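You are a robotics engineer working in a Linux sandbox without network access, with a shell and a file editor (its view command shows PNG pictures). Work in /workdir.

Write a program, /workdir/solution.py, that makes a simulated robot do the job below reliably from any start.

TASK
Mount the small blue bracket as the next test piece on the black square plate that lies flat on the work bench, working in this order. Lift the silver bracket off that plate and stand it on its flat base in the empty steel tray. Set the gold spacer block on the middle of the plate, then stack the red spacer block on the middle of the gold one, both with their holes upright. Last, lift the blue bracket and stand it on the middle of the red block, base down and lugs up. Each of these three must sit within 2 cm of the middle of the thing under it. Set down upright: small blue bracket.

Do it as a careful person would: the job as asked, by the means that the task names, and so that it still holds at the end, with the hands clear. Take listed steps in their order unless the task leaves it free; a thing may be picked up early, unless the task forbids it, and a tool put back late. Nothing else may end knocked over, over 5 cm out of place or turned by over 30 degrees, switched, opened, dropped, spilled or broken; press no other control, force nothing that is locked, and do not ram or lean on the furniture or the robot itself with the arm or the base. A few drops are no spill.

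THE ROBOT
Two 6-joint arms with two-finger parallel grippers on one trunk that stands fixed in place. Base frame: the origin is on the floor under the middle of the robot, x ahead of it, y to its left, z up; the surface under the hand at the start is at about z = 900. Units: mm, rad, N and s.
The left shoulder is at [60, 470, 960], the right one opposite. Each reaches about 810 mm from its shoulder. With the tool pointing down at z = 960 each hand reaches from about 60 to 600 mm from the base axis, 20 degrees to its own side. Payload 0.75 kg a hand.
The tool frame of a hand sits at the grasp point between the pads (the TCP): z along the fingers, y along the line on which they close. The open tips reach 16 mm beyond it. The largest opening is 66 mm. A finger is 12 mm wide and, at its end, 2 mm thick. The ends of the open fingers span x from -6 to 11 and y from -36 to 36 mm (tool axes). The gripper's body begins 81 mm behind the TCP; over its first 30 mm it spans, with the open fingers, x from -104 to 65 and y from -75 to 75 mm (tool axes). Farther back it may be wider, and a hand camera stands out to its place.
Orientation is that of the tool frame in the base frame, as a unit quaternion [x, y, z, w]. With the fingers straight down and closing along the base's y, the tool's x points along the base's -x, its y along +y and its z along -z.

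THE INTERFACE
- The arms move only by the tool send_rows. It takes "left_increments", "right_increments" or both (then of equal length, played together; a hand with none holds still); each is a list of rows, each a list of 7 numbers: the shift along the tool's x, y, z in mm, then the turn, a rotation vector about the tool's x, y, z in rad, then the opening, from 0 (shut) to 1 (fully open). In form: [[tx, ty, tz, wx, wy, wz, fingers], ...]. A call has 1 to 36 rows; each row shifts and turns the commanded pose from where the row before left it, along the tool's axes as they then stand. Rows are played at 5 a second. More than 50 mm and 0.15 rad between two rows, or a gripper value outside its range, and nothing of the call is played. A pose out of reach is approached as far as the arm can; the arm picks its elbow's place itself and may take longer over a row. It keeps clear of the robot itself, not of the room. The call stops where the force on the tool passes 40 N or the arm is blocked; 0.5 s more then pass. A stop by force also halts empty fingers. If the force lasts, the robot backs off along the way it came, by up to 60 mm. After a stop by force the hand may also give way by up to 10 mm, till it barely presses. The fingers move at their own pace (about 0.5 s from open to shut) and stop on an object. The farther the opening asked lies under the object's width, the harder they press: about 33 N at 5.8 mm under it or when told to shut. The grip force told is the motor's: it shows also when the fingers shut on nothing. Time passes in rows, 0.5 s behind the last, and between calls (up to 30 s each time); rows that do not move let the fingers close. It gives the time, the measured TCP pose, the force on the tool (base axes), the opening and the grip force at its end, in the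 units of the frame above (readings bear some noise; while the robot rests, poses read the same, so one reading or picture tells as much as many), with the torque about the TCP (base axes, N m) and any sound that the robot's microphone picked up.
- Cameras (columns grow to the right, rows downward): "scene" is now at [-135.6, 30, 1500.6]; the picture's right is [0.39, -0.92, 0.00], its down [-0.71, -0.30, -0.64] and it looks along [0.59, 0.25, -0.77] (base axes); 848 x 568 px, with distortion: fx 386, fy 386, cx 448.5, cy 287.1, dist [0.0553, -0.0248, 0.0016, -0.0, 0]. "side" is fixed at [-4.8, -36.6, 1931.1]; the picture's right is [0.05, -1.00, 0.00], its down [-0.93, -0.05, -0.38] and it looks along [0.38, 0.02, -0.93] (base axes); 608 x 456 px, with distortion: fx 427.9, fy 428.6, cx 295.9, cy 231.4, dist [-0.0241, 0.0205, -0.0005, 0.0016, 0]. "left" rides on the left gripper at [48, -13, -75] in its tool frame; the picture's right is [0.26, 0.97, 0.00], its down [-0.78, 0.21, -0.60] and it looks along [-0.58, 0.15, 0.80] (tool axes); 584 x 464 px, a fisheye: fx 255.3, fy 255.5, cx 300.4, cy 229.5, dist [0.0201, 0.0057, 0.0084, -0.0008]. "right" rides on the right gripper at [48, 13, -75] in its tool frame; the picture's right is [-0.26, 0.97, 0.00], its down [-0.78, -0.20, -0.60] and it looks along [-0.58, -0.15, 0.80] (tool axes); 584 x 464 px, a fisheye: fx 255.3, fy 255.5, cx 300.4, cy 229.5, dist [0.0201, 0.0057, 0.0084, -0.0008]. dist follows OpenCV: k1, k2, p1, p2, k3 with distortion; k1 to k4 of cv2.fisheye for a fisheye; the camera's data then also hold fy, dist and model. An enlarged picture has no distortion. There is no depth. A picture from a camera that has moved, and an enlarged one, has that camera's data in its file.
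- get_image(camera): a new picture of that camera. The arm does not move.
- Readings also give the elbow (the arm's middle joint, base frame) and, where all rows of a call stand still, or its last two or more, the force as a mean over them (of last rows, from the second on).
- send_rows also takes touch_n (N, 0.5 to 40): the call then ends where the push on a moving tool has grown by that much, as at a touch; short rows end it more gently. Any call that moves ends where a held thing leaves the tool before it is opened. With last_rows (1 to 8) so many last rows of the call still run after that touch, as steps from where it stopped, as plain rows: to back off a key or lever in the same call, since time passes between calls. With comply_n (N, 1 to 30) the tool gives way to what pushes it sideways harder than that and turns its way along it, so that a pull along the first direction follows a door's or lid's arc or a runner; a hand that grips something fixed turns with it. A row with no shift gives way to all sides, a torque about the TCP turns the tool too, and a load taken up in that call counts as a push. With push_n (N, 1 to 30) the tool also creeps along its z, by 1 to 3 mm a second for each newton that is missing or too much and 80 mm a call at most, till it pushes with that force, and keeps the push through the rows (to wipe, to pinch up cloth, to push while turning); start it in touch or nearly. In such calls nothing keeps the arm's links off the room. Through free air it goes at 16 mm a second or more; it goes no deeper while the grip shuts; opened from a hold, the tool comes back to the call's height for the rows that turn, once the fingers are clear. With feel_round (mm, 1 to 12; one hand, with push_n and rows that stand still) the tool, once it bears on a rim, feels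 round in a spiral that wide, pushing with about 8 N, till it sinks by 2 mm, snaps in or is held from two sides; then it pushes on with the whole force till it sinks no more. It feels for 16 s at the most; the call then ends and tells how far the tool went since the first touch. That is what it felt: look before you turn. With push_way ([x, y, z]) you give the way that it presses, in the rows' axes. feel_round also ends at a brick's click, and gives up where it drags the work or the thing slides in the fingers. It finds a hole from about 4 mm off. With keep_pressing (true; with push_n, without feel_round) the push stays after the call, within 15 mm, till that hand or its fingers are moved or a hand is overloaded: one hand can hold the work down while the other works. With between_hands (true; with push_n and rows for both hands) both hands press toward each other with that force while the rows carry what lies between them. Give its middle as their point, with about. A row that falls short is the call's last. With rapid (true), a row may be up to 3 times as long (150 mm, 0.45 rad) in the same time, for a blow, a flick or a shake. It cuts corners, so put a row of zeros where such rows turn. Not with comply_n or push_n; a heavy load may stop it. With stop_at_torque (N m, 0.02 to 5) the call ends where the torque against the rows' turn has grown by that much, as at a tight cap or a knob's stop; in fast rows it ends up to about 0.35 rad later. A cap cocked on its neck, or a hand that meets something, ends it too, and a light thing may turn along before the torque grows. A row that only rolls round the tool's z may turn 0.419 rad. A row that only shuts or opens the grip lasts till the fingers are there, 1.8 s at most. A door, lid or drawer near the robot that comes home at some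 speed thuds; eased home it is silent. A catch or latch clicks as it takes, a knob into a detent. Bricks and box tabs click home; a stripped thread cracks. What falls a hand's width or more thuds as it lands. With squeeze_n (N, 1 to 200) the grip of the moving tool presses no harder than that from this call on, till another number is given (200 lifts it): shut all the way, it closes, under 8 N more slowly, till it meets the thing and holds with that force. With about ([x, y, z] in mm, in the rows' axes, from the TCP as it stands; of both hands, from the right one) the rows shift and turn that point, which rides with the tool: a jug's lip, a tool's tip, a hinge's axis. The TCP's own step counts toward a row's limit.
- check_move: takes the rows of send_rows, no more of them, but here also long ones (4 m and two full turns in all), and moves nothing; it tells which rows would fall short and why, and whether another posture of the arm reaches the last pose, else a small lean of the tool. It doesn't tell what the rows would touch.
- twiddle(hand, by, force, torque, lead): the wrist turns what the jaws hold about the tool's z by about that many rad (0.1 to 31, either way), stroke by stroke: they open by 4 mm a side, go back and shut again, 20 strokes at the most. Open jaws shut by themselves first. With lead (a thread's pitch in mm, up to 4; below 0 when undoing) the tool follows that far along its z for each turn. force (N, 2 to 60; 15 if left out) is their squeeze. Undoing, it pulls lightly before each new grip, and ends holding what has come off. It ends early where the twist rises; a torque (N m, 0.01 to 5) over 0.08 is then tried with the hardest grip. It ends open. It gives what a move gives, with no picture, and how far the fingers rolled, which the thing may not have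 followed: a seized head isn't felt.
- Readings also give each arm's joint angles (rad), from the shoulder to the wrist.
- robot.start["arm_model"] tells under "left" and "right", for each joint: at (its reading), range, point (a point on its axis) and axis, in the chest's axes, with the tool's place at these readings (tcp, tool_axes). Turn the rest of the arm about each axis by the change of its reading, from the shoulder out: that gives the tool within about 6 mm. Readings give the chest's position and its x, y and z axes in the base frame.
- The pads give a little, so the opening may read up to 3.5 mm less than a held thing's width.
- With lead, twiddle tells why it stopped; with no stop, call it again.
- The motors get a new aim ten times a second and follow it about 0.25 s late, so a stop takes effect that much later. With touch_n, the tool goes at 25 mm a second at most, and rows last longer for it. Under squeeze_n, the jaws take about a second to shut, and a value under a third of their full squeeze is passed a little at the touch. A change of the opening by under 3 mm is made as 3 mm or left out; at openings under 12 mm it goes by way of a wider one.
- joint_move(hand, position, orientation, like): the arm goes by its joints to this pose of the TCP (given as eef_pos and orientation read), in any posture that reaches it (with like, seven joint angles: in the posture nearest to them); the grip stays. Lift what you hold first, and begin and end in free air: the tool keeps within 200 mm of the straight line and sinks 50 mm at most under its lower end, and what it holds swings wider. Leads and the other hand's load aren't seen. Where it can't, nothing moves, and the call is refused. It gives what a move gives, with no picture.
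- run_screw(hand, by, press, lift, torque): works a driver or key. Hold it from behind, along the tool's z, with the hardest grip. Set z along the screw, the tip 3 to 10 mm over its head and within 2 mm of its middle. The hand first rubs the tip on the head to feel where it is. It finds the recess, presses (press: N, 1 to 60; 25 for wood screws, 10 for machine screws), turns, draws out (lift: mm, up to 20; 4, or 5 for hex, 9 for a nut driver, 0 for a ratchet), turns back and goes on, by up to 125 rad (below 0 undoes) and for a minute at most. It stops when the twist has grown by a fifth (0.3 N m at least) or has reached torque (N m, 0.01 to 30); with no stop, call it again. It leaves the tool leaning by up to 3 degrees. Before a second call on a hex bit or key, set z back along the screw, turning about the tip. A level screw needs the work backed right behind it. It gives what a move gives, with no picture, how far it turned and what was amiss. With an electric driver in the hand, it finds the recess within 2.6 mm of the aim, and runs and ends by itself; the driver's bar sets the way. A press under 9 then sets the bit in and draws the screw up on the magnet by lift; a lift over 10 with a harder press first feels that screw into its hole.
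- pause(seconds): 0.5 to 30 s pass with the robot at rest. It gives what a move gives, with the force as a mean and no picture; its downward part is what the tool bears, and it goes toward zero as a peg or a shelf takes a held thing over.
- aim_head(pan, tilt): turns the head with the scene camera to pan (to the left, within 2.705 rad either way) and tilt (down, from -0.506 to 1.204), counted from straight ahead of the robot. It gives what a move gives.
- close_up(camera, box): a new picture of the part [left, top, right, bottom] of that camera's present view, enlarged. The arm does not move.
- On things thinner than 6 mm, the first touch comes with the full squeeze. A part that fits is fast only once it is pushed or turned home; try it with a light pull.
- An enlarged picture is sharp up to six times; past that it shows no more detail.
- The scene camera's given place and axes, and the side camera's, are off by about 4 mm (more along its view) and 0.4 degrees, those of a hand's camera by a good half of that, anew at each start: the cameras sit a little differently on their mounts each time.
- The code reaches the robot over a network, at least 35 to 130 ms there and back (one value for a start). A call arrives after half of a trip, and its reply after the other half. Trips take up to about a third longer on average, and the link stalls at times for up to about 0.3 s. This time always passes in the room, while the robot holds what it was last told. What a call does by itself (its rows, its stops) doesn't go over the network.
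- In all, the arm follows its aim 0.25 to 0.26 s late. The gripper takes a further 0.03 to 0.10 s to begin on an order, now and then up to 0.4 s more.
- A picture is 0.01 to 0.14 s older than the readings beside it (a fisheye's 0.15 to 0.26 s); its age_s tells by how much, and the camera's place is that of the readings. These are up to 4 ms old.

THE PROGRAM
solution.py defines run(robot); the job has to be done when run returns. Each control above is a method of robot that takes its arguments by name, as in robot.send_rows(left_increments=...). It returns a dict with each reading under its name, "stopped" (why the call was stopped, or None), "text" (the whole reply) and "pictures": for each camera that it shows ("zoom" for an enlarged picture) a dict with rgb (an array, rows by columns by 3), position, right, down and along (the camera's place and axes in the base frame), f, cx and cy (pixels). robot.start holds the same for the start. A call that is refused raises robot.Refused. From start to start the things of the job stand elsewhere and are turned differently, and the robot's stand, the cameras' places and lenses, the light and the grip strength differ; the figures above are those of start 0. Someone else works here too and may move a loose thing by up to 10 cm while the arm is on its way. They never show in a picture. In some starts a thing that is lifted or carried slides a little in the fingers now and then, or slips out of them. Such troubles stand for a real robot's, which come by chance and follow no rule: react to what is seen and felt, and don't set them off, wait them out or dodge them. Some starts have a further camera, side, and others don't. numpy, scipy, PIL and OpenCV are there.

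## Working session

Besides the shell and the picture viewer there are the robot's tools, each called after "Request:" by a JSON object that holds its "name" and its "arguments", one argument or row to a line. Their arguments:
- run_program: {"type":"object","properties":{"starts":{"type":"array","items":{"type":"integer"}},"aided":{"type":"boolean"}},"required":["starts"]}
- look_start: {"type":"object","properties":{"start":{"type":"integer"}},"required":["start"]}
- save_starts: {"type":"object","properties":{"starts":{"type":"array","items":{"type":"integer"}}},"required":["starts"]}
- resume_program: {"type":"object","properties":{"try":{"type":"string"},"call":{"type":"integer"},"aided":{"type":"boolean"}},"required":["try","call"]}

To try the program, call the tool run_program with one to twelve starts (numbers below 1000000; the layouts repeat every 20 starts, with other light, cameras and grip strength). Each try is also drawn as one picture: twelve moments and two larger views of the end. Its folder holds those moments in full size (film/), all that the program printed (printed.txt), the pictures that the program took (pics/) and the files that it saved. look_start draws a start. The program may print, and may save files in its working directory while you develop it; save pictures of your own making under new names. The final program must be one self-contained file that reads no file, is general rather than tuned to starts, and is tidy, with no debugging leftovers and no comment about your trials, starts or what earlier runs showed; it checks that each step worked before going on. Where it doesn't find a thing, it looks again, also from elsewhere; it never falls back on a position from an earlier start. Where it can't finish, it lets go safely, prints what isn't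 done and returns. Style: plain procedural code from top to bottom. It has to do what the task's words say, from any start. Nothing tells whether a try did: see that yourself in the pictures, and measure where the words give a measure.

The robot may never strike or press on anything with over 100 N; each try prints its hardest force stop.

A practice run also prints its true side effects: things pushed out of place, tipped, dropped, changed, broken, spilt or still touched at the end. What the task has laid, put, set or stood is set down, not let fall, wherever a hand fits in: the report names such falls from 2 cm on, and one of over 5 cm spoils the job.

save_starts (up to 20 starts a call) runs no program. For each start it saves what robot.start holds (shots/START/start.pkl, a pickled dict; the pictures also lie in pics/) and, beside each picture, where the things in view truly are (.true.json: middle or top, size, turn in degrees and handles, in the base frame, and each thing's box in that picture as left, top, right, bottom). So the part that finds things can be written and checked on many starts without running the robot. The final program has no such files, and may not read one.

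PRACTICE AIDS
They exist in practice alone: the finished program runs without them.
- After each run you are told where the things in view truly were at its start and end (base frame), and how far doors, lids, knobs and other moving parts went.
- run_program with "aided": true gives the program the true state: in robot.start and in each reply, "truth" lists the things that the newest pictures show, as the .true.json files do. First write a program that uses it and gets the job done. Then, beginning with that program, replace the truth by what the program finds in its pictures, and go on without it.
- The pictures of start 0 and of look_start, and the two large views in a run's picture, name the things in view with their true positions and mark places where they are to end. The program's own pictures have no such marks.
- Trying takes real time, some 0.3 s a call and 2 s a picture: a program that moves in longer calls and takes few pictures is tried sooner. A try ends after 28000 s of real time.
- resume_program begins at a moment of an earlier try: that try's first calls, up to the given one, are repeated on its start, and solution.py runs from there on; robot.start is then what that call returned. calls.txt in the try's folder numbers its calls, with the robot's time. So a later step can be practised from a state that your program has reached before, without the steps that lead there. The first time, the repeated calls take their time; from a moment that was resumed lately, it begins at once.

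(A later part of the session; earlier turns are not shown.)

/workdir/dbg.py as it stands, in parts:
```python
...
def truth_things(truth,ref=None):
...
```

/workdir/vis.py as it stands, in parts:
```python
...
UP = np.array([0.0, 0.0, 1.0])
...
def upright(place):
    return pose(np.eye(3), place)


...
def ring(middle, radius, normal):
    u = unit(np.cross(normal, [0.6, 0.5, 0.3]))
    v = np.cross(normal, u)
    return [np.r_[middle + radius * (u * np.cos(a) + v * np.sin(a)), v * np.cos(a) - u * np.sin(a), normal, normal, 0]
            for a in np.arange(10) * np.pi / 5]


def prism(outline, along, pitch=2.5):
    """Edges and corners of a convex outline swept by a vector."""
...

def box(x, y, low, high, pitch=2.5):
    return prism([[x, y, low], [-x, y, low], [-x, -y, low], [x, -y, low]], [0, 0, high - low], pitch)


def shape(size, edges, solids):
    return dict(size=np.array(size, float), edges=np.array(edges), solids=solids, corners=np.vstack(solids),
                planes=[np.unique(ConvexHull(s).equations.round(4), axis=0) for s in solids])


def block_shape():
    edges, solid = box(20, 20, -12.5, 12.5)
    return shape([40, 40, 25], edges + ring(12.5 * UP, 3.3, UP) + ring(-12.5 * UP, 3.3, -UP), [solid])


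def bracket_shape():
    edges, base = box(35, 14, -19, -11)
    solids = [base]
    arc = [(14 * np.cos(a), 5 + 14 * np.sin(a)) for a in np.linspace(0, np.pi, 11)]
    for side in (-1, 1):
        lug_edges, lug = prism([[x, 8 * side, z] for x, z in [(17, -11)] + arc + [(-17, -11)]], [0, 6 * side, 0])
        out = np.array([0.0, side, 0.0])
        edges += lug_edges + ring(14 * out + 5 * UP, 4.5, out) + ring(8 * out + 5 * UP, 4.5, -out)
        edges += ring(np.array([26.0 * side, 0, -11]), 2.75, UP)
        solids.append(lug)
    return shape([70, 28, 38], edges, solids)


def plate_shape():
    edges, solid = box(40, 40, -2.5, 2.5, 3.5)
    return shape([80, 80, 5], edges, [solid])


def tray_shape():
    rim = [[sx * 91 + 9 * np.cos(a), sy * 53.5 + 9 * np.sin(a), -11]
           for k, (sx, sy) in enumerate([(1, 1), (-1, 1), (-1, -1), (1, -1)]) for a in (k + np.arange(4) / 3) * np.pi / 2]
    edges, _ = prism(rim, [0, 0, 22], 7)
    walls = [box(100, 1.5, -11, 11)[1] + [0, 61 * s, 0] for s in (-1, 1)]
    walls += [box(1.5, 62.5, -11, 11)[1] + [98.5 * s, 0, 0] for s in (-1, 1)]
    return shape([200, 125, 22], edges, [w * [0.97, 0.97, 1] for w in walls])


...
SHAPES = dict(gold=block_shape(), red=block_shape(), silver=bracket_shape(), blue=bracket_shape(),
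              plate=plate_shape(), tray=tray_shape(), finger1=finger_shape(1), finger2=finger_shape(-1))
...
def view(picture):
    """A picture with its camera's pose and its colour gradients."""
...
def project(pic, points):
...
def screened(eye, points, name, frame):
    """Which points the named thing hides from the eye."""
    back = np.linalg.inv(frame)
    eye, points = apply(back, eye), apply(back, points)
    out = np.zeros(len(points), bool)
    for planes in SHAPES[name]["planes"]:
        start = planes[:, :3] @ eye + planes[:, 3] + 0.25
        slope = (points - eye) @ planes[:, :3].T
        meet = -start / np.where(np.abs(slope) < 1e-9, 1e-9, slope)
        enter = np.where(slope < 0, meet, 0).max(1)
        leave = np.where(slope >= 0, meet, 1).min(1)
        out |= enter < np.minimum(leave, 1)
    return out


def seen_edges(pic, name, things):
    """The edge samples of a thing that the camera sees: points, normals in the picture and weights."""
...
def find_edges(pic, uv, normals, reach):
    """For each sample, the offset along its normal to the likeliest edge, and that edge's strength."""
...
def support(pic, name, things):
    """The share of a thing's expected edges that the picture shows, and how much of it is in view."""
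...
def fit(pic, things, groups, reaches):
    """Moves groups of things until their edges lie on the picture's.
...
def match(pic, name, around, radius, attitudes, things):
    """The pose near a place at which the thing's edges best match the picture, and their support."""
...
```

Request:
{"name": "run_program", "arguments": {
  "starts": [0,3,15,17],
  "aided": true
}}

```text
start 0: the program ran to its end; ended at 7 s after 10 calls; force stops 0; side effects: none; picture: runs/005_start0/film.png
truly, at the start (base frame, mm): plain bracket middle [470.0, 166.0, 924.0], turned -90.0 degrees; parts tray top [473.0, -15.0, 903.0], turned 178.0 degrees; spacer block middle [342.0, 169.0, 912.0], turned 127.0 degrees; black test plate middle [470.0, 166.0, 902.0], turned -90.0 degrees; spacer block middle [372.0, 279.0, 912.0], turned 160.0 degrees; small blue bracket middle [479.0, 241.0, 919.0], turned 0.0 degrees; hex key middle [562.0, -404.0, 902.0], turned -87.0 degrees; hose offcut middle [565.0, 206.0, 905.0], turned -90.0 degrees; pusher middle [625.0, 213.0, 921.0], slid to 0.0 (shut 0.0, open 112.0); spanner middle [572.0, -244.0, 904.0], turned -93.0 degrees; lift platen middle [735.0, -359.0, 1181.0], slid to 100.0 (shut 0.0, open 100.0)
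truly, at the end (base frame, mm): plain bracket middle [470.0, 166.0, 924.0], turned -90.0 degrees; parts tray top [473.0, -15.0, 903.0], turned 178.0 degrees; spacer block middle [342.0, 169.0, 912.0], turned 127.0 degrees; black test plate middle [470.0, 166.0, 902.0], turned -90.0 degrees; spacer block middle [372.0, 279.0, 912.0], turned 160.0 degrees; small blue bracket middle [479.0, 241.0, 919.0], turned 0.0 degrees; hex key middle [562.0, -404.0, 902.0], turned -87.0 degrees; spanner middle [572.0, -244.0, 904.0], turned -93.0 degrees; lift platen middle [735.0, -359.0, 1181.0], slid to 100.0 (shut 0.0, open 100.0); hose offcut middle [565.0, 206.0, 905.0], turned -90.0 degrees
truly, parts that move: pusher slides from 0 (shut) to 112 (open) mm: 0 at the start, 0 to 0 on the way, 0 at the end; lift platen slides from 0 (shut) to 100 (open) mm: 100 at the start, 100 to 100 on the way, 100 at the end
  match blue [472. 240. 910.] 25 0.67 [478. 243. 916.] 0.18
  match red [372. 284. 910.] 25 0.88 [374. 283. 905.] 0.1
  match gold [344. 168. 910.] 25 0.78 [341. 170. 909.] 0.11
  match plate [460. 164. 910.] 25 0.89 [468. 167. 900.] 0.09
  match tray [480. -16. 910.] 25 0.8 [476. -16. 905.] 0.22
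  match silver [468. 167. 900.] 40 0.78 [472. 168. 919.] 0.19
sup {'blue': 0.65, 'red': 0.66, 'gold': 0.74, 'plate': 0.89, 'tray': 0.72, 'silver': 0.74}
cpu 1.509502803
ERR silver [-3.3  0.1 -0. ] 0.3
ERR tray [-3.3 -0.9  0. ] 0.5
ERR plate [-3.8  0.1  0. ] 0.2
ERR blue [-3.8  0.5  0. ] 0.6
ERR gold [-4.  -0.4  0. ] -0.2
ERR red [-4.   0.5 -0. ] 0.9

start 3: the program ran to its end; ended at 7 s after 10 calls; force stops 0; side effects: none; picture: runs/005_start3/film.png
truly, at the start (base frame, mm): plain bracket middle [420.0, -134.0, 924.0], turned -90.0 degrees; parts tray top [363.0, -352.0, 903.0], turned 113.0 degrees; spacer block middle [301.0, -169.0, 912.0], turned -67.0 degrees; black test plate middle [420.0, -134.0, 902.0], turned -90.0 degrees; spacer block middle [365.0, 32.0, 912.0], turned -65.0 degrees; small blue bracket middle [443.0, 30.0, 919.0], turned 0.0 degrees; steel parts tray middle [363.0, -352.0, 911.0], turned 113.0 degrees; hose offcut middle [515.0, -94.0, 905.0], turned -90.0 degrees; pusher middle [575.0, 213.0, 921.0], slid to 0.0 (shut 0.0, open 112.0); lift platen middle [685.0, -359.0, 1181.0], slid to 100.0 (shut 0.0, open 100.0); spanner middle [522.0, -544.0, 904.0], turned -93.0 degrees; air start button middle [666.0, -448.0, 938.0], slid to -0.0 (shut 0.0, open 3.0); air vent button middle [666.0, -488.0, 938.0], slid to -0.0 (shut 0.0, open 3.0)
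truly, at the end (base frame, mm): plain bracket middle [420.0, -134.0, 924.0], turned -90.0 degrees; parts tray top [363.0, -352.0, 903.0], turned 113.0 degrees; spacer block middle [301.0, -169.0, 912.0], turned -67.0 degrees; black test plate middle [420.0, -134.0, 902.0], turned -90.0 degrees; spacer block middle [365.0, 32.0, 912.0], turned -65.0 degrees; small blue bracket middle [443.0, 30.0, 919.0], turned 0.0 degrees; steel parts tray middle [363.0, -352.0, 911.0], turned 113.0 degrees; spanner middle [522.0, -544.0, 904.0], turned -93.0 degrees; hex key middle [512.0, -704.0, 902.0], turned -87.0 degrees; lift platen middle [685.0, -359.0, 1181.0], slid to 100.0 (shut 0.0, open 100.0); air vent button middle [666.0, -488.0, 938.0], slid to -0.0 (shut 0.0, open 3.0); air start button middle [666.0, -448.0, 938.0], slid to -0.0 (shut 0.0, open 3.0); pusher middle [575.0, 213.0, 921.0], slid to 0.0 (shut 0.0, open 112.0)
truly, parts that move: pusher slides from 0 (shut) to 112 (open) mm: 0 at the start, 0 to 0 on the way, 0 at the end; lift platen slides from 0 (shut) to 100 (open) mm: 100 at the start, 100 to 100 on the way, 100 at the end; air start button slides from 0 (shut) to 3 (open) mm: -0 at the start, -0 to -0 on the way, -0 at the end; air vent button slides from 0 (shut) to 3 (open) mm: -0 at the start, -0 to -0 on the way, -0 at the end
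  match blue [452.  28. 910.] 25 0.76 [457.  30. 918.] 0.18
  match red [384.  28. 910.] 25 0.84 [382.  31. 906.] 0.11
  match gold [ 316. -172.  910.] 25 0.81 [ 317. -174.  909.] 0.1
  match plate [ 428. -136.  910.] 25 0.88 [ 433. -136.  903.] 0.09
  match tray [ 388. -364.  910.] 25 0.65 [ 381. -359.  906.] 0.19
  match silver [ 433. -136.  903.] 40 0.76 [ 440. -138.  918.] 0.18
sup {'blue': 0.78, 'red': 0.72, 'gold': 0.76, 'plate': 0.94, 'tray': 0.59, 'silver': 0.74}
cpu 1.4440633470000002
ERR silver [14.4 -2.4  0. ] 0.7
ERR tray [13.4 -4.7 -0. ] -0.0
ERR plate [13.6 -2.4  0. ] 0.6
ERR blue [12.5 -0.6 -0. ] 1.0
ERR gold [13.1 -3.4  0. ] 1.3
ERR red [11.2 -1.3 -0. ] -1.1

start 15: the program ran to its end; ended at 7 s after 10 calls; force stops 0; side effects: none; picture: runs/005_start15/film.png
truly, at the start (base frame, mm): plain bracket middle [470.0, -17.0, 924.0], turned -90.0 degrees; parts tray top [437.0, -176.0, 903.0], turned 178.0 degrees; spacer block middle [372.0, -74.0, 912.0], turned -6.0 degrees; black test plate middle [470.0, -17.0, 902.0], turned -90.0 degrees; spacer block middle [407.0, 231.0, 912.0], turned -132.0 degrees; small blue bracket middle [463.0, 172.0, 919.0], turned 0.0 degrees; hex key middle [562.0, -587.0, 902.0], turned -87.0 degrees; spanner middle [572.0, -427.0, 904.0], turned -93.0 degrees; hose offcut middle [565.0, 23.0, 905.0], turned -90.0 degrees; pusher middle [625.0, 313.0, 921.0], slid to 0.0 (shut 0.0, open 112.0); sponge middle [590.0, -1000.0, 916.0]
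truly, at the end (base frame, mm): plain bracket middle [470.0, -17.0, 924.0], turned -90.0 degrees; parts tray top [437.0, -176.0, 903.0], turned 178.0 degrees; spacer block middle [372.0, -74.0, 912.0], turned -6.0 degrees; black test plate middle [470.0, -17.0, 902.0], turned -90.0 degrees; spacer block middle [407.0, 231.0, 912.0], turned -132.0 degrees; small blue bracket middle [463.0, 172.0, 919.0], turned 0.0 degrees; spanner middle [572.0, -427.0, 904.0], turned -93.0 degrees; hex key middle [562.0, -587.0, 902.0], turned -87.0 degrees; steel parts tray middle [437.0, -176.0, 911.0], turned 178.0 degrees; pusher middle [625.0, 313.0, 921.0], slid to 0.0 (shut 0.0, open 112.0)
truly, parts that move: pusher slides from 0 (shut) to 112 (open) mm: 0 at the start, 0 to 0 on the way, 0 at the end
  match blue [464. 172. 910.] 25 0.64 [473. 175. 916.] 0.17
  match red [420. 236. 910.] 25 0.54 [416. 234. 909.] 0.12
  match red [420. 236. 910.] 25 0.42 [411. 229. 917.] 0.22
  match gold [384. -72. 910.] 25 0.63 [380. -73. 910.] 0.1
  match plate [472. -16. 910.] 25 0.86 [476. -15. 903.] 0.09
  match tray [ 452. -176.  910.] 25 0.74 [ 443. -173.  910.] 0.2
  match silver [476. -15. 903.] 40 0.77 [484. -15. 917.] 0.17
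sup {'blue': 0.61, 'red': 0.51, 'gold': 0.57, 'plate': 0.93, 'tray': 0.77, 'silver': 0.7}
cpu 1.662665752
ERR silver [7.1 2.  0. ] -0.2
ERR tray [5.7 2.9 0. ] 0.3
ERR plate [ 6.3  1.9 -0. ] -0.0
ERR blue [ 7.   2.3 -0. ] 0.3
ERR gold [5.1 1.6 0. ] -1.7
ERR red [ 5.7  1.5 -0. ] -0.7

start 17: the program ran to its end; ended at 7 s after 10 calls; force stops 0; side effects: none; picture: runs/005_start17/film.png
truly, at the start (base frame, mm): plain bracket middle [415.0, 40.0, 924.0], turned -90.0 degrees; parts tray top [432.0, -200.0, 903.0], turned 3.0 degrees; spacer block middle [314.0, 23.0, 912.0], turned 35.0 degrees; black test plate middle [415.0, 40.0, 902.0], turned -90.0 degrees; spacer block middle [342.0, 173.0, 912.0], turned -152.0 degrees; small blue bracket middle [338.0, 117.0, 919.0], turned 0.0 degrees; hose offcut middle [510.0, 80.0, 905.0], turned -90.0 degrees; steel parts tray middle [432.0, -200.0, 911.0], turned 3.0 degrees; pusher middle [625.0, 213.0, 921.0], slid to 0.0 (shut 0.0, open 112.0); spanner middle [517.0, -370.0, 904.0], turned -93.0 degrees
truly, at the end (base frame, mm): plain bracket middle [415.0, 40.0, 924.0], turned -90.0 degrees; parts tray top [432.0, -200.0, 903.0], turned 3.0 degrees; spacer block middle [314.0, 23.0, 912.0], turned 35.0 degrees; black test plate middle [415.0, 40.0, 902.0], turned -90.0 degrees; spacer block middle [342.0, 173.0, 912.0], turned -152.0 degrees; small blue bracket middle [338.0, 117.0, 919.0], turned 0.0 degrees; hex key middle [507.0, -530.0, 902.0], turned -87.0 degrees; spanner middle [517.0, -370.0, 904.0], turned -93.0 degrees; steel parts tray middle [432.0, -200.0, 911.0], turned 3.0 degrees; lift platen middle [735.0, -359.0, 1181.0], slid to 100.0 (shut 0.0, open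 100.0)
truly, parts that move: pusher slides from 0 (shut) to 112 (open) mm: 0 at the start, 0 to 0 on the way, 0 at the end; lift platen slides from 0 (shut) to 100 (open) mm: 100 at the start, 100 to 100 on the way, 100 at the end
  match blue [336. 116. 910.] 25 0.62 [342. 118. 916.] 0.18
  match red [348. 176. 910.] 25 0.59 [345. 174. 911.] 0.1
  match red [348. 176. 910.] 25 0.53 [338. 171. 920.] 0.21
  match gold [320.  24. 910.] 25 0.71 [320.  23. 906.] 0.11
  match plate [412.  36. 910.] 25 0.88 [415.  39. 905.] 0.1
  match tray [ 444. -204.  910.] 25 0.81 [ 436. -204.  906.] 0.21
  match silver [415.  39. 905.] 40 0.76 [420.  40. 921.] 0.16
sup {'blue': 0.62, 'red': 0.57, 'gold': 0.72, 'plate': 0.96, 'tray': 0.78, 'silver': 0.77}
cpu 1.6615437069999999
ERR silver [ 3.  -0.4 -0. ] -0.2
ERR tray [ 1.  -2.6  0. ] -0.2
ERR plate [ 2.1 -0.6 -0. ] -0.5
ERR blue [2.5 0.5 0. ] 0.0
ERR gold [ 2.   0.1 -0. ] -0.5
ERR red [1.7 0.7 0. ] -0.4
```

View /workdir/runs/005_start15/survey.jpg

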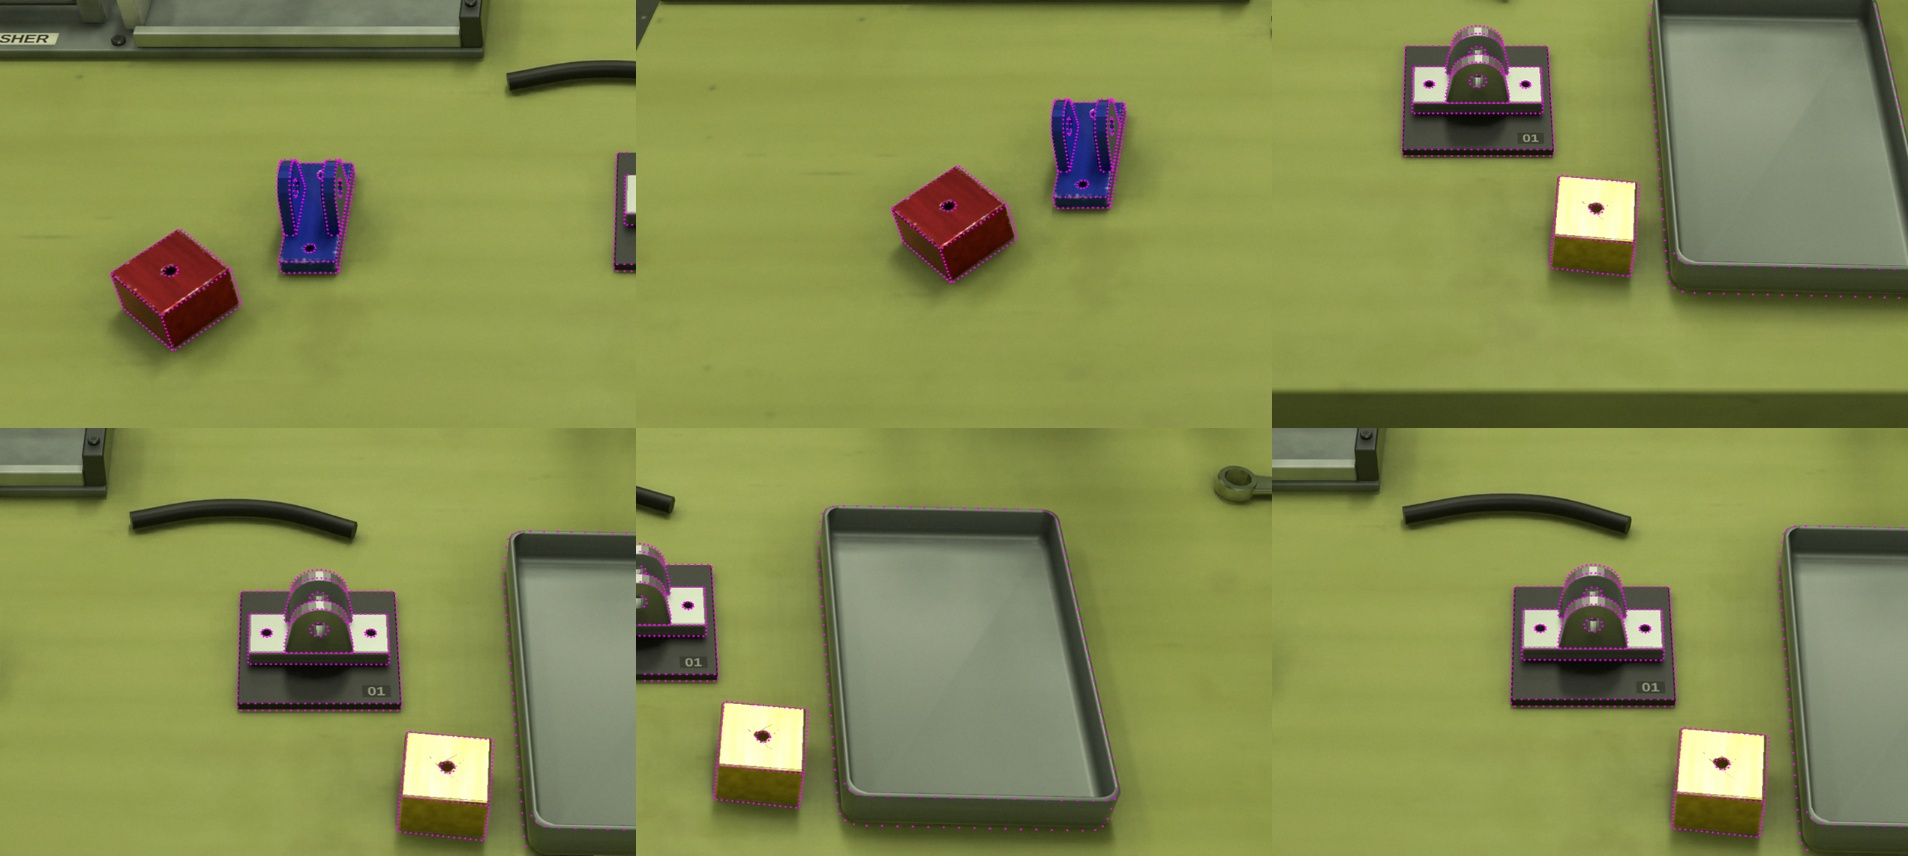

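```bash
cd /workdir; cat > an4.py <<'E'
import json,sys
from dbg import *
P='runs/005_start15/pics/'
import glob
fs=sorted(glob.glob(P+'*zoom.png'))
ims=[]
for f,n,c in((fs[1],'red',[413,232,912.5]),(fs[2],'gold',[377,-72,912.5]),(fs[0],'blue',[470,174,919])):
    p=json.load(open(f[:-3]+'json')); p['rgb']=cv2.imread(f)[...,::-1].copy(); pic=view(p)
    s,fr=match(pic,n,np.array(c,float),25,[np.eye(3)],{})
    pts,nr,w=seen_edges(pic,n,{n:fr}); uv=project(pic,pts); off,pw=find_edges(pic,uv,nr,3)
    u,v=project(pic,fr[:3,3]).astype(int); im=cv2.resize(p['rgb'][v-90:v+90,u-90:u+90,::-1],None,fx=3.4,fy=3.4,interpolation=cv2.INTER_CUBIC)
    for q,o,k,nn in zip(uv,off,pw,nr):
        a=((q-[u-90,v-90]+.5)*3.4); b=a+nn*o*3.4
        cv2.line(im,tuple(a.astype(int)),tuple(b.astype(int)),(255,255,255),1); cv2.circle(im,tuple(a.astype(int)),2,(0,int(255*k),int(255*(1-k))),-1)
    ims.append(im)
cv2.imwrite('v/a.png',np.hstack(ims))
E
python3 an4.py
```

```text
(no output)
```

View /workdir/v/a.png

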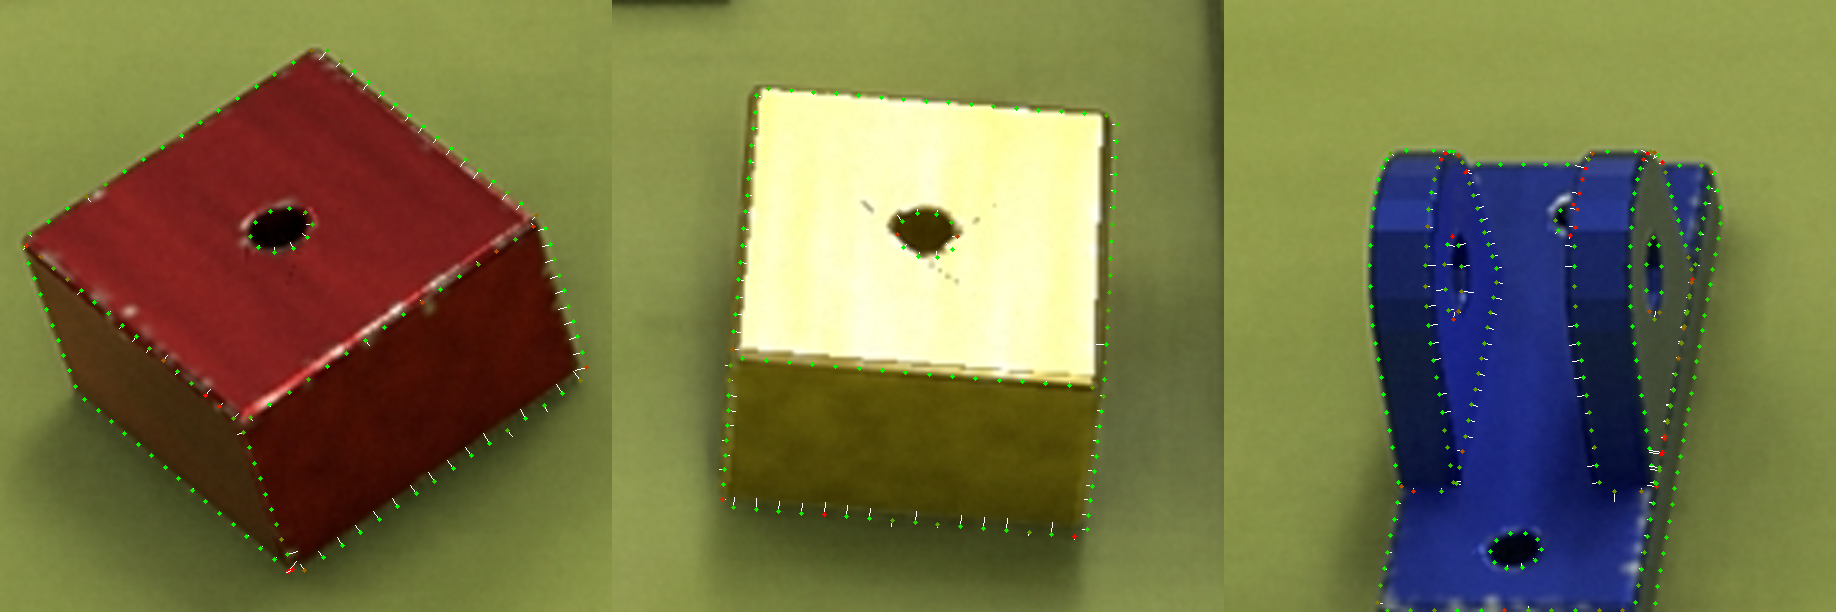

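```bash
cd /workdir; python3 - <<'E'
s=open('vis.py').read()
s=s.replace('''def box(x, y, low, high, pitch=2.5):
    return prism([[x, y, low], [-x, y, low], [-x, -y, low], [x, -y, low]], [0, 0, high - low], pitch)
''','''def box(x, y, low, high, pitch=2.5):
    return prism([[x, y, low], [-x, y, low], [-x, -y, low], [x, -y, low]], [0, 0, high - low], pitch)
''')
s=s.replace('''def shape(size, edges, solids):
    return dict(size=np.array(size, float), edges=np.array(edges), solids=solids, corners=np.vstack(solids),
''','''def shape(size, edges, solids, chamfer=0.0):
    edges = np.array(edges).reshape(-1, 13)
    sharp = (edges[:, 6:9] * edges[:, 9:12]).sum(1) < 0.5
    edges[sharp, :3] -= chamfer * (edges[sharp, 6:9] + edges[sharp, 9:12])
    return dict(size=np.array(size, float), edges=edges, corners=np.vstack(solids),
''')
s=s.replace("def block_shape():","def block_shape(ch=0.4,hole=3.6):").replace("ring(12.5 * UP, 3.3, UP) + ring(-12.5 * UP, 3.3, -UP), [solid])","ring(12.5 * UP, hole, UP) + ring(-12.5 * UP, hole, -UP), [solid], ch)")
s=s.replace("def bracket_shape():","def bracket_shape(ch=0.3,inner=7.5):").replace("[[x, 8 * side, z]","[[x, inner * side, z]").replace("[0, 6 * side, 0])","[0, (14-inner) * side, 0])").replace("ring(8 * out","ring(inner * out").replace("return shape([70, 28, 38], edges, solids)","return shape([70, 28, 38], edges, solids, ch)")
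s=s.replace("def plate_shape():","def plate_shape(ch=0.2):").replace("return shape([80, 80, 5], edges, [solid])","return shape([80, 80, 5], edges, [solid], ch)")
s=s.replace("def tray_shape():","def tray_shape(ch=0.3,low=-9):").replace("np.sin(a), -11]","np.sin(a), low]").replace("prism(rim, [0, 0, 22], 7)","prism(rim, [0, 0, 11-low], 7)").replace("for w in walls])","for w in walls], ch)")
s=s.replace("planes[:, 3] + 0.25","planes[:, 3] + 0.7")
open('vis.py','w').write(s)
E
cat > an5.py <<'E'
import json,sys,glob,pickle
from dbg import *
import vis
data=[]
for st in (0,3,15,17):
    th=truth_things(json.load(open(f'shots/{st}/pics/000_side.true.json'))['things'])
    fs=sorted(glob.glob(f'runs/005_start{st}/pics/*zoom.png'))
    for f,n in zip(fs,("blue", "red", "gold", "plate", "tray", "silver")):
        p=json.load(open(f[:-3]+'json')); p['rgb']=cv2.imread(f)[...,::-1].copy(); pic=view(p)
        s,fr=match(pic,n,th[n][:3,3],25,[np.eye(3)],{})
        data.append((pic,n,fr,th))
def ev(names,shp):
    out=[];dz=[]
    for n in names: SHAPES[n]=shp
    for pic,n,fr,th in data:
        if n not in names: continue
        t=fit(pic,{n:fr},[([n],upright(fr[:3,3]),[20,20,20,.01,.01,.1])],(5,4,4,3,3,3))
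        out.append(support(pic,n,t)[0]); dz.append(t[n][2,3]-th[n][2,3])
    return np.round(np.mean(out),3),np.round(out,2),np.round(dz,1)
for ch in (0,.2,.4,.5,.6):
    for h in (3.3,3.6): print('block',ch,h,*ev(['red','gold'],block_shape(ch,h)))
for ch in (0,.15,.3,.45):
    for h in (7,7.5,8): print('bracket',ch,h,*ev(['blue','silver'],bracket_shape(ch,h)))
for ch in (0,.15,.3): print('plate',ch,*ev(['plate'],plate_shape(ch)))
for ch in (0,.3,.6):
    for h in (-11,-10,-9,-8): print('tray',ch,h,*ev(['tray'],tray_shape(ch,h)))
E
python3 an5.py
```

```text
block 0 3.3 0.833 [0.89 0.79 0.85 0.84 0.84 0.83 0.76 0.87] [-10.   -6.1  -8.7 -14.6 -15.2 -15.6 -13.3 -15.9]
block 0 3.6 0.828 [0.88 0.79 0.84 0.83 0.83 0.82 0.76 0.86] [-10.1  -6.2  -8.7 -14.6 -15.2 -15.6 -13.7 -15.9]
block 0.2 3.3 0.832 [0.88 0.79 0.84 0.84 0.84 0.83 0.76 0.87] [ -3.8  -0.5  -3.2  -8.4  -9.4 -10.7  -7.9  -9.9]
block 0.2 3.6 0.825 [0.87 0.79 0.84 0.84 0.83 0.83 0.74 0.86] [ -3.8  -0.4  -3.2  -8.4  -9.5 -10.7  -8.   -9.9]
block 0.4 3.3 0.826 [0.86 0.78 0.84 0.83 0.84 0.83 0.75 0.87] [ 2.4  5.2  2.5 -2.1 -3.5 -5.  -1.9 -3.8]
block 0.4 3.6 0.817 [0.86 0.78 0.84 0.82 0.82 0.82 0.74 0.86] [ 2.4  5.3  2.6 -2.2 -3.5 -5.  -2.  -3.8]
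block 0.5 3.3 0.823 [0.86 0.79 0.84 0.83 0.83 0.82 0.75 0.87] [ 5.4  8.3  5.5  1.  -0.5 -2.1  1.2 -0.6]
block 0.5 3.6 0.813 [0.85 0.78 0.83 0.82 0.82 0.82 0.73 0.86] [ 5.4  8.3  5.6  0.9 -0.5 -2.2  1.2 -0.7]
block 0.6 3.3 0.819 [0.85 0.79 0.84 0.82 0.83 0.81 0.74 0.87] [ 8.5 11.3  8.5  4.1  2.6  0.9  4.1  2.5]
block 0.6 3.6 0.81 [0.84 0.78 0.83 0.81 0.81 0.81 0.73 0.86] [ 8.5 11.4  8.5  4.   2.6  0.9  4.   2.5]
bracket 0 7 0.782 [0.75 0.82 0.82 0.79 0.73 0.81 0.73 0.81] [ -5.3  -6.1  -3.   -5.6  -6.8 -10.2  -4.9  -4.8]
bracket 0 7.5 0.786 [0.75 0.81 0.85 0.79 0.74 0.81 0.72 0.82] [-6.4 -5.4 -4.6 -5.8 -7.4 -9.9 -5.8 -4.8]
bracket 0 8 0.727 [0.68 0.76 0.77 0.77 0.64 0.79 0.62 0.79] [-6.  -2.7 -3.9 -5.3 -7.2 -9.6 -4.9 -3.7]
bracket 0.15 7 0.791 [0.75 0.82 0.84 0.8  0.74 0.81 0.74 0.82] [-2.1 -2.  -0.9 -1.2 -3.3 -5.4 -0.7 -0.5]
bracket 0.15 7.5 0.777 [0.74 0.8  0.84 0.79 0.72 0.81 0.71 0.82] [-2.3 -0.3 -1.6 -0.7 -3.7 -5.  -0.8 -0. ]
bracket 0.15 8 0.712 [0.64 0.77 0.76 0.75 0.62 0.77 0.61 0.78] [-1.9  0.2 -1.2 -0.6 -3.3 -5.3 -0.7 -0.1]
bracket 0.3 7 0.784 [0.74 0.81 0.85 0.78 0.75 0.8  0.74 0.81] [ 1.5  3.   1.2  4.   0.4 -0.5  3.4  4.2]
bracket 0.3 7.5 0.749 [0.7  0.79 0.81 0.77 0.68 0.78 0.67 0.8 ] [1.5 4.  1.9 4.5 0.4 0.1 3.7 4.5]
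bracket 0.3 8 0.685 [0.61 0.74 0.76 0.71 0.6  0.73 0.61 0.73] [ 2.1  3.7  1.6  4.6  1.  -0.3  3.5  4.3]
bracket 0.45 7 0.76 [0.71 0.79 0.84 0.77 0.72 0.76 0.69 0.79] [5.1 7.5 3.5 8.4 4.8 4.1 7.4 8.4]
bracket 0.45 7.5 0.704 [0.65 0.75 0.77 0.73 0.63 0.72 0.62 0.76] [6.  7.2 5.7 8.4 5.3 3.8 7.8 8.3]
bracket 0.45 8 0.652 [0.59 0.69 0.74 0.66 0.58 0.66 0.61 0.69] [6.3 7.  5.2 8.4 5.8 3.6 7.8 8.1]
plate 0 0.882 [0.89 0.89 0.86 0.89] [-2.9  0.5  0.8  2.8]
plate 0.15 0.893 [0.89 0.89 0.89 0.9 ] [-0.   3.3  3.4  5.5]
plate 0.3 0.894 [0.89 0.89 0.89 0.9 ] [2.8 6.2 5.9 8.1]
tray 0 -11 0.742 [0.81 0.64 0.71 0.81] [-7.1 -6.  -4.3 -4.7]
tray 0 -10 0.752 [0.78 0.75 0.7  0.78] [-7.1 -7.9 -3.1 -4.3]
tray 0 -9 0.784 [0.85 0.76 0.71 0.81] [-7.1 -6.5 -5.5 -3.7]
tray 0 -8 0.771 [0.84 0.71 0.71 0.82] [-6.9 -4.9 -2.5 -2.3]
tray 0.3 -11 0.751 [0.8  0.68 0.71 0.81] [-4.1 -4.7 -1.5 -1.7]
tray 0.3 -10 0.777 [0.85 0.77 0.69 0.8 ] [-4.4 -4.7 -2.9 -1.2]
tray 0.3 -9 0.785 [0.85 0.75 0.72 0.82] [-4.  -2.9 -2.5 -0.2]
tray 0.3 -8 0.726 [0.75 0.64 0.71 0.8 ] [-4.1 -1.6 -1.7  1. ]
tray 0.6 -11 0.766 [0.78 0.77 0.73 0.79] [-1.1 -2.7  0.1  1.5]
tray 0.6 -10 0.793 [0.86 0.76 0.72 0.82] [-1.2 -1.1 -0.8  2.1]
tray 0.6 -9 0.775 [0.82 0.71 0.72 0.84] [-0.8  0.4  0.6  3.5]
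tray 0.6 -8 0.712 [0.78 0.6  0.69 0.78] [-1.1 -1.5  0.7  4.5]
```

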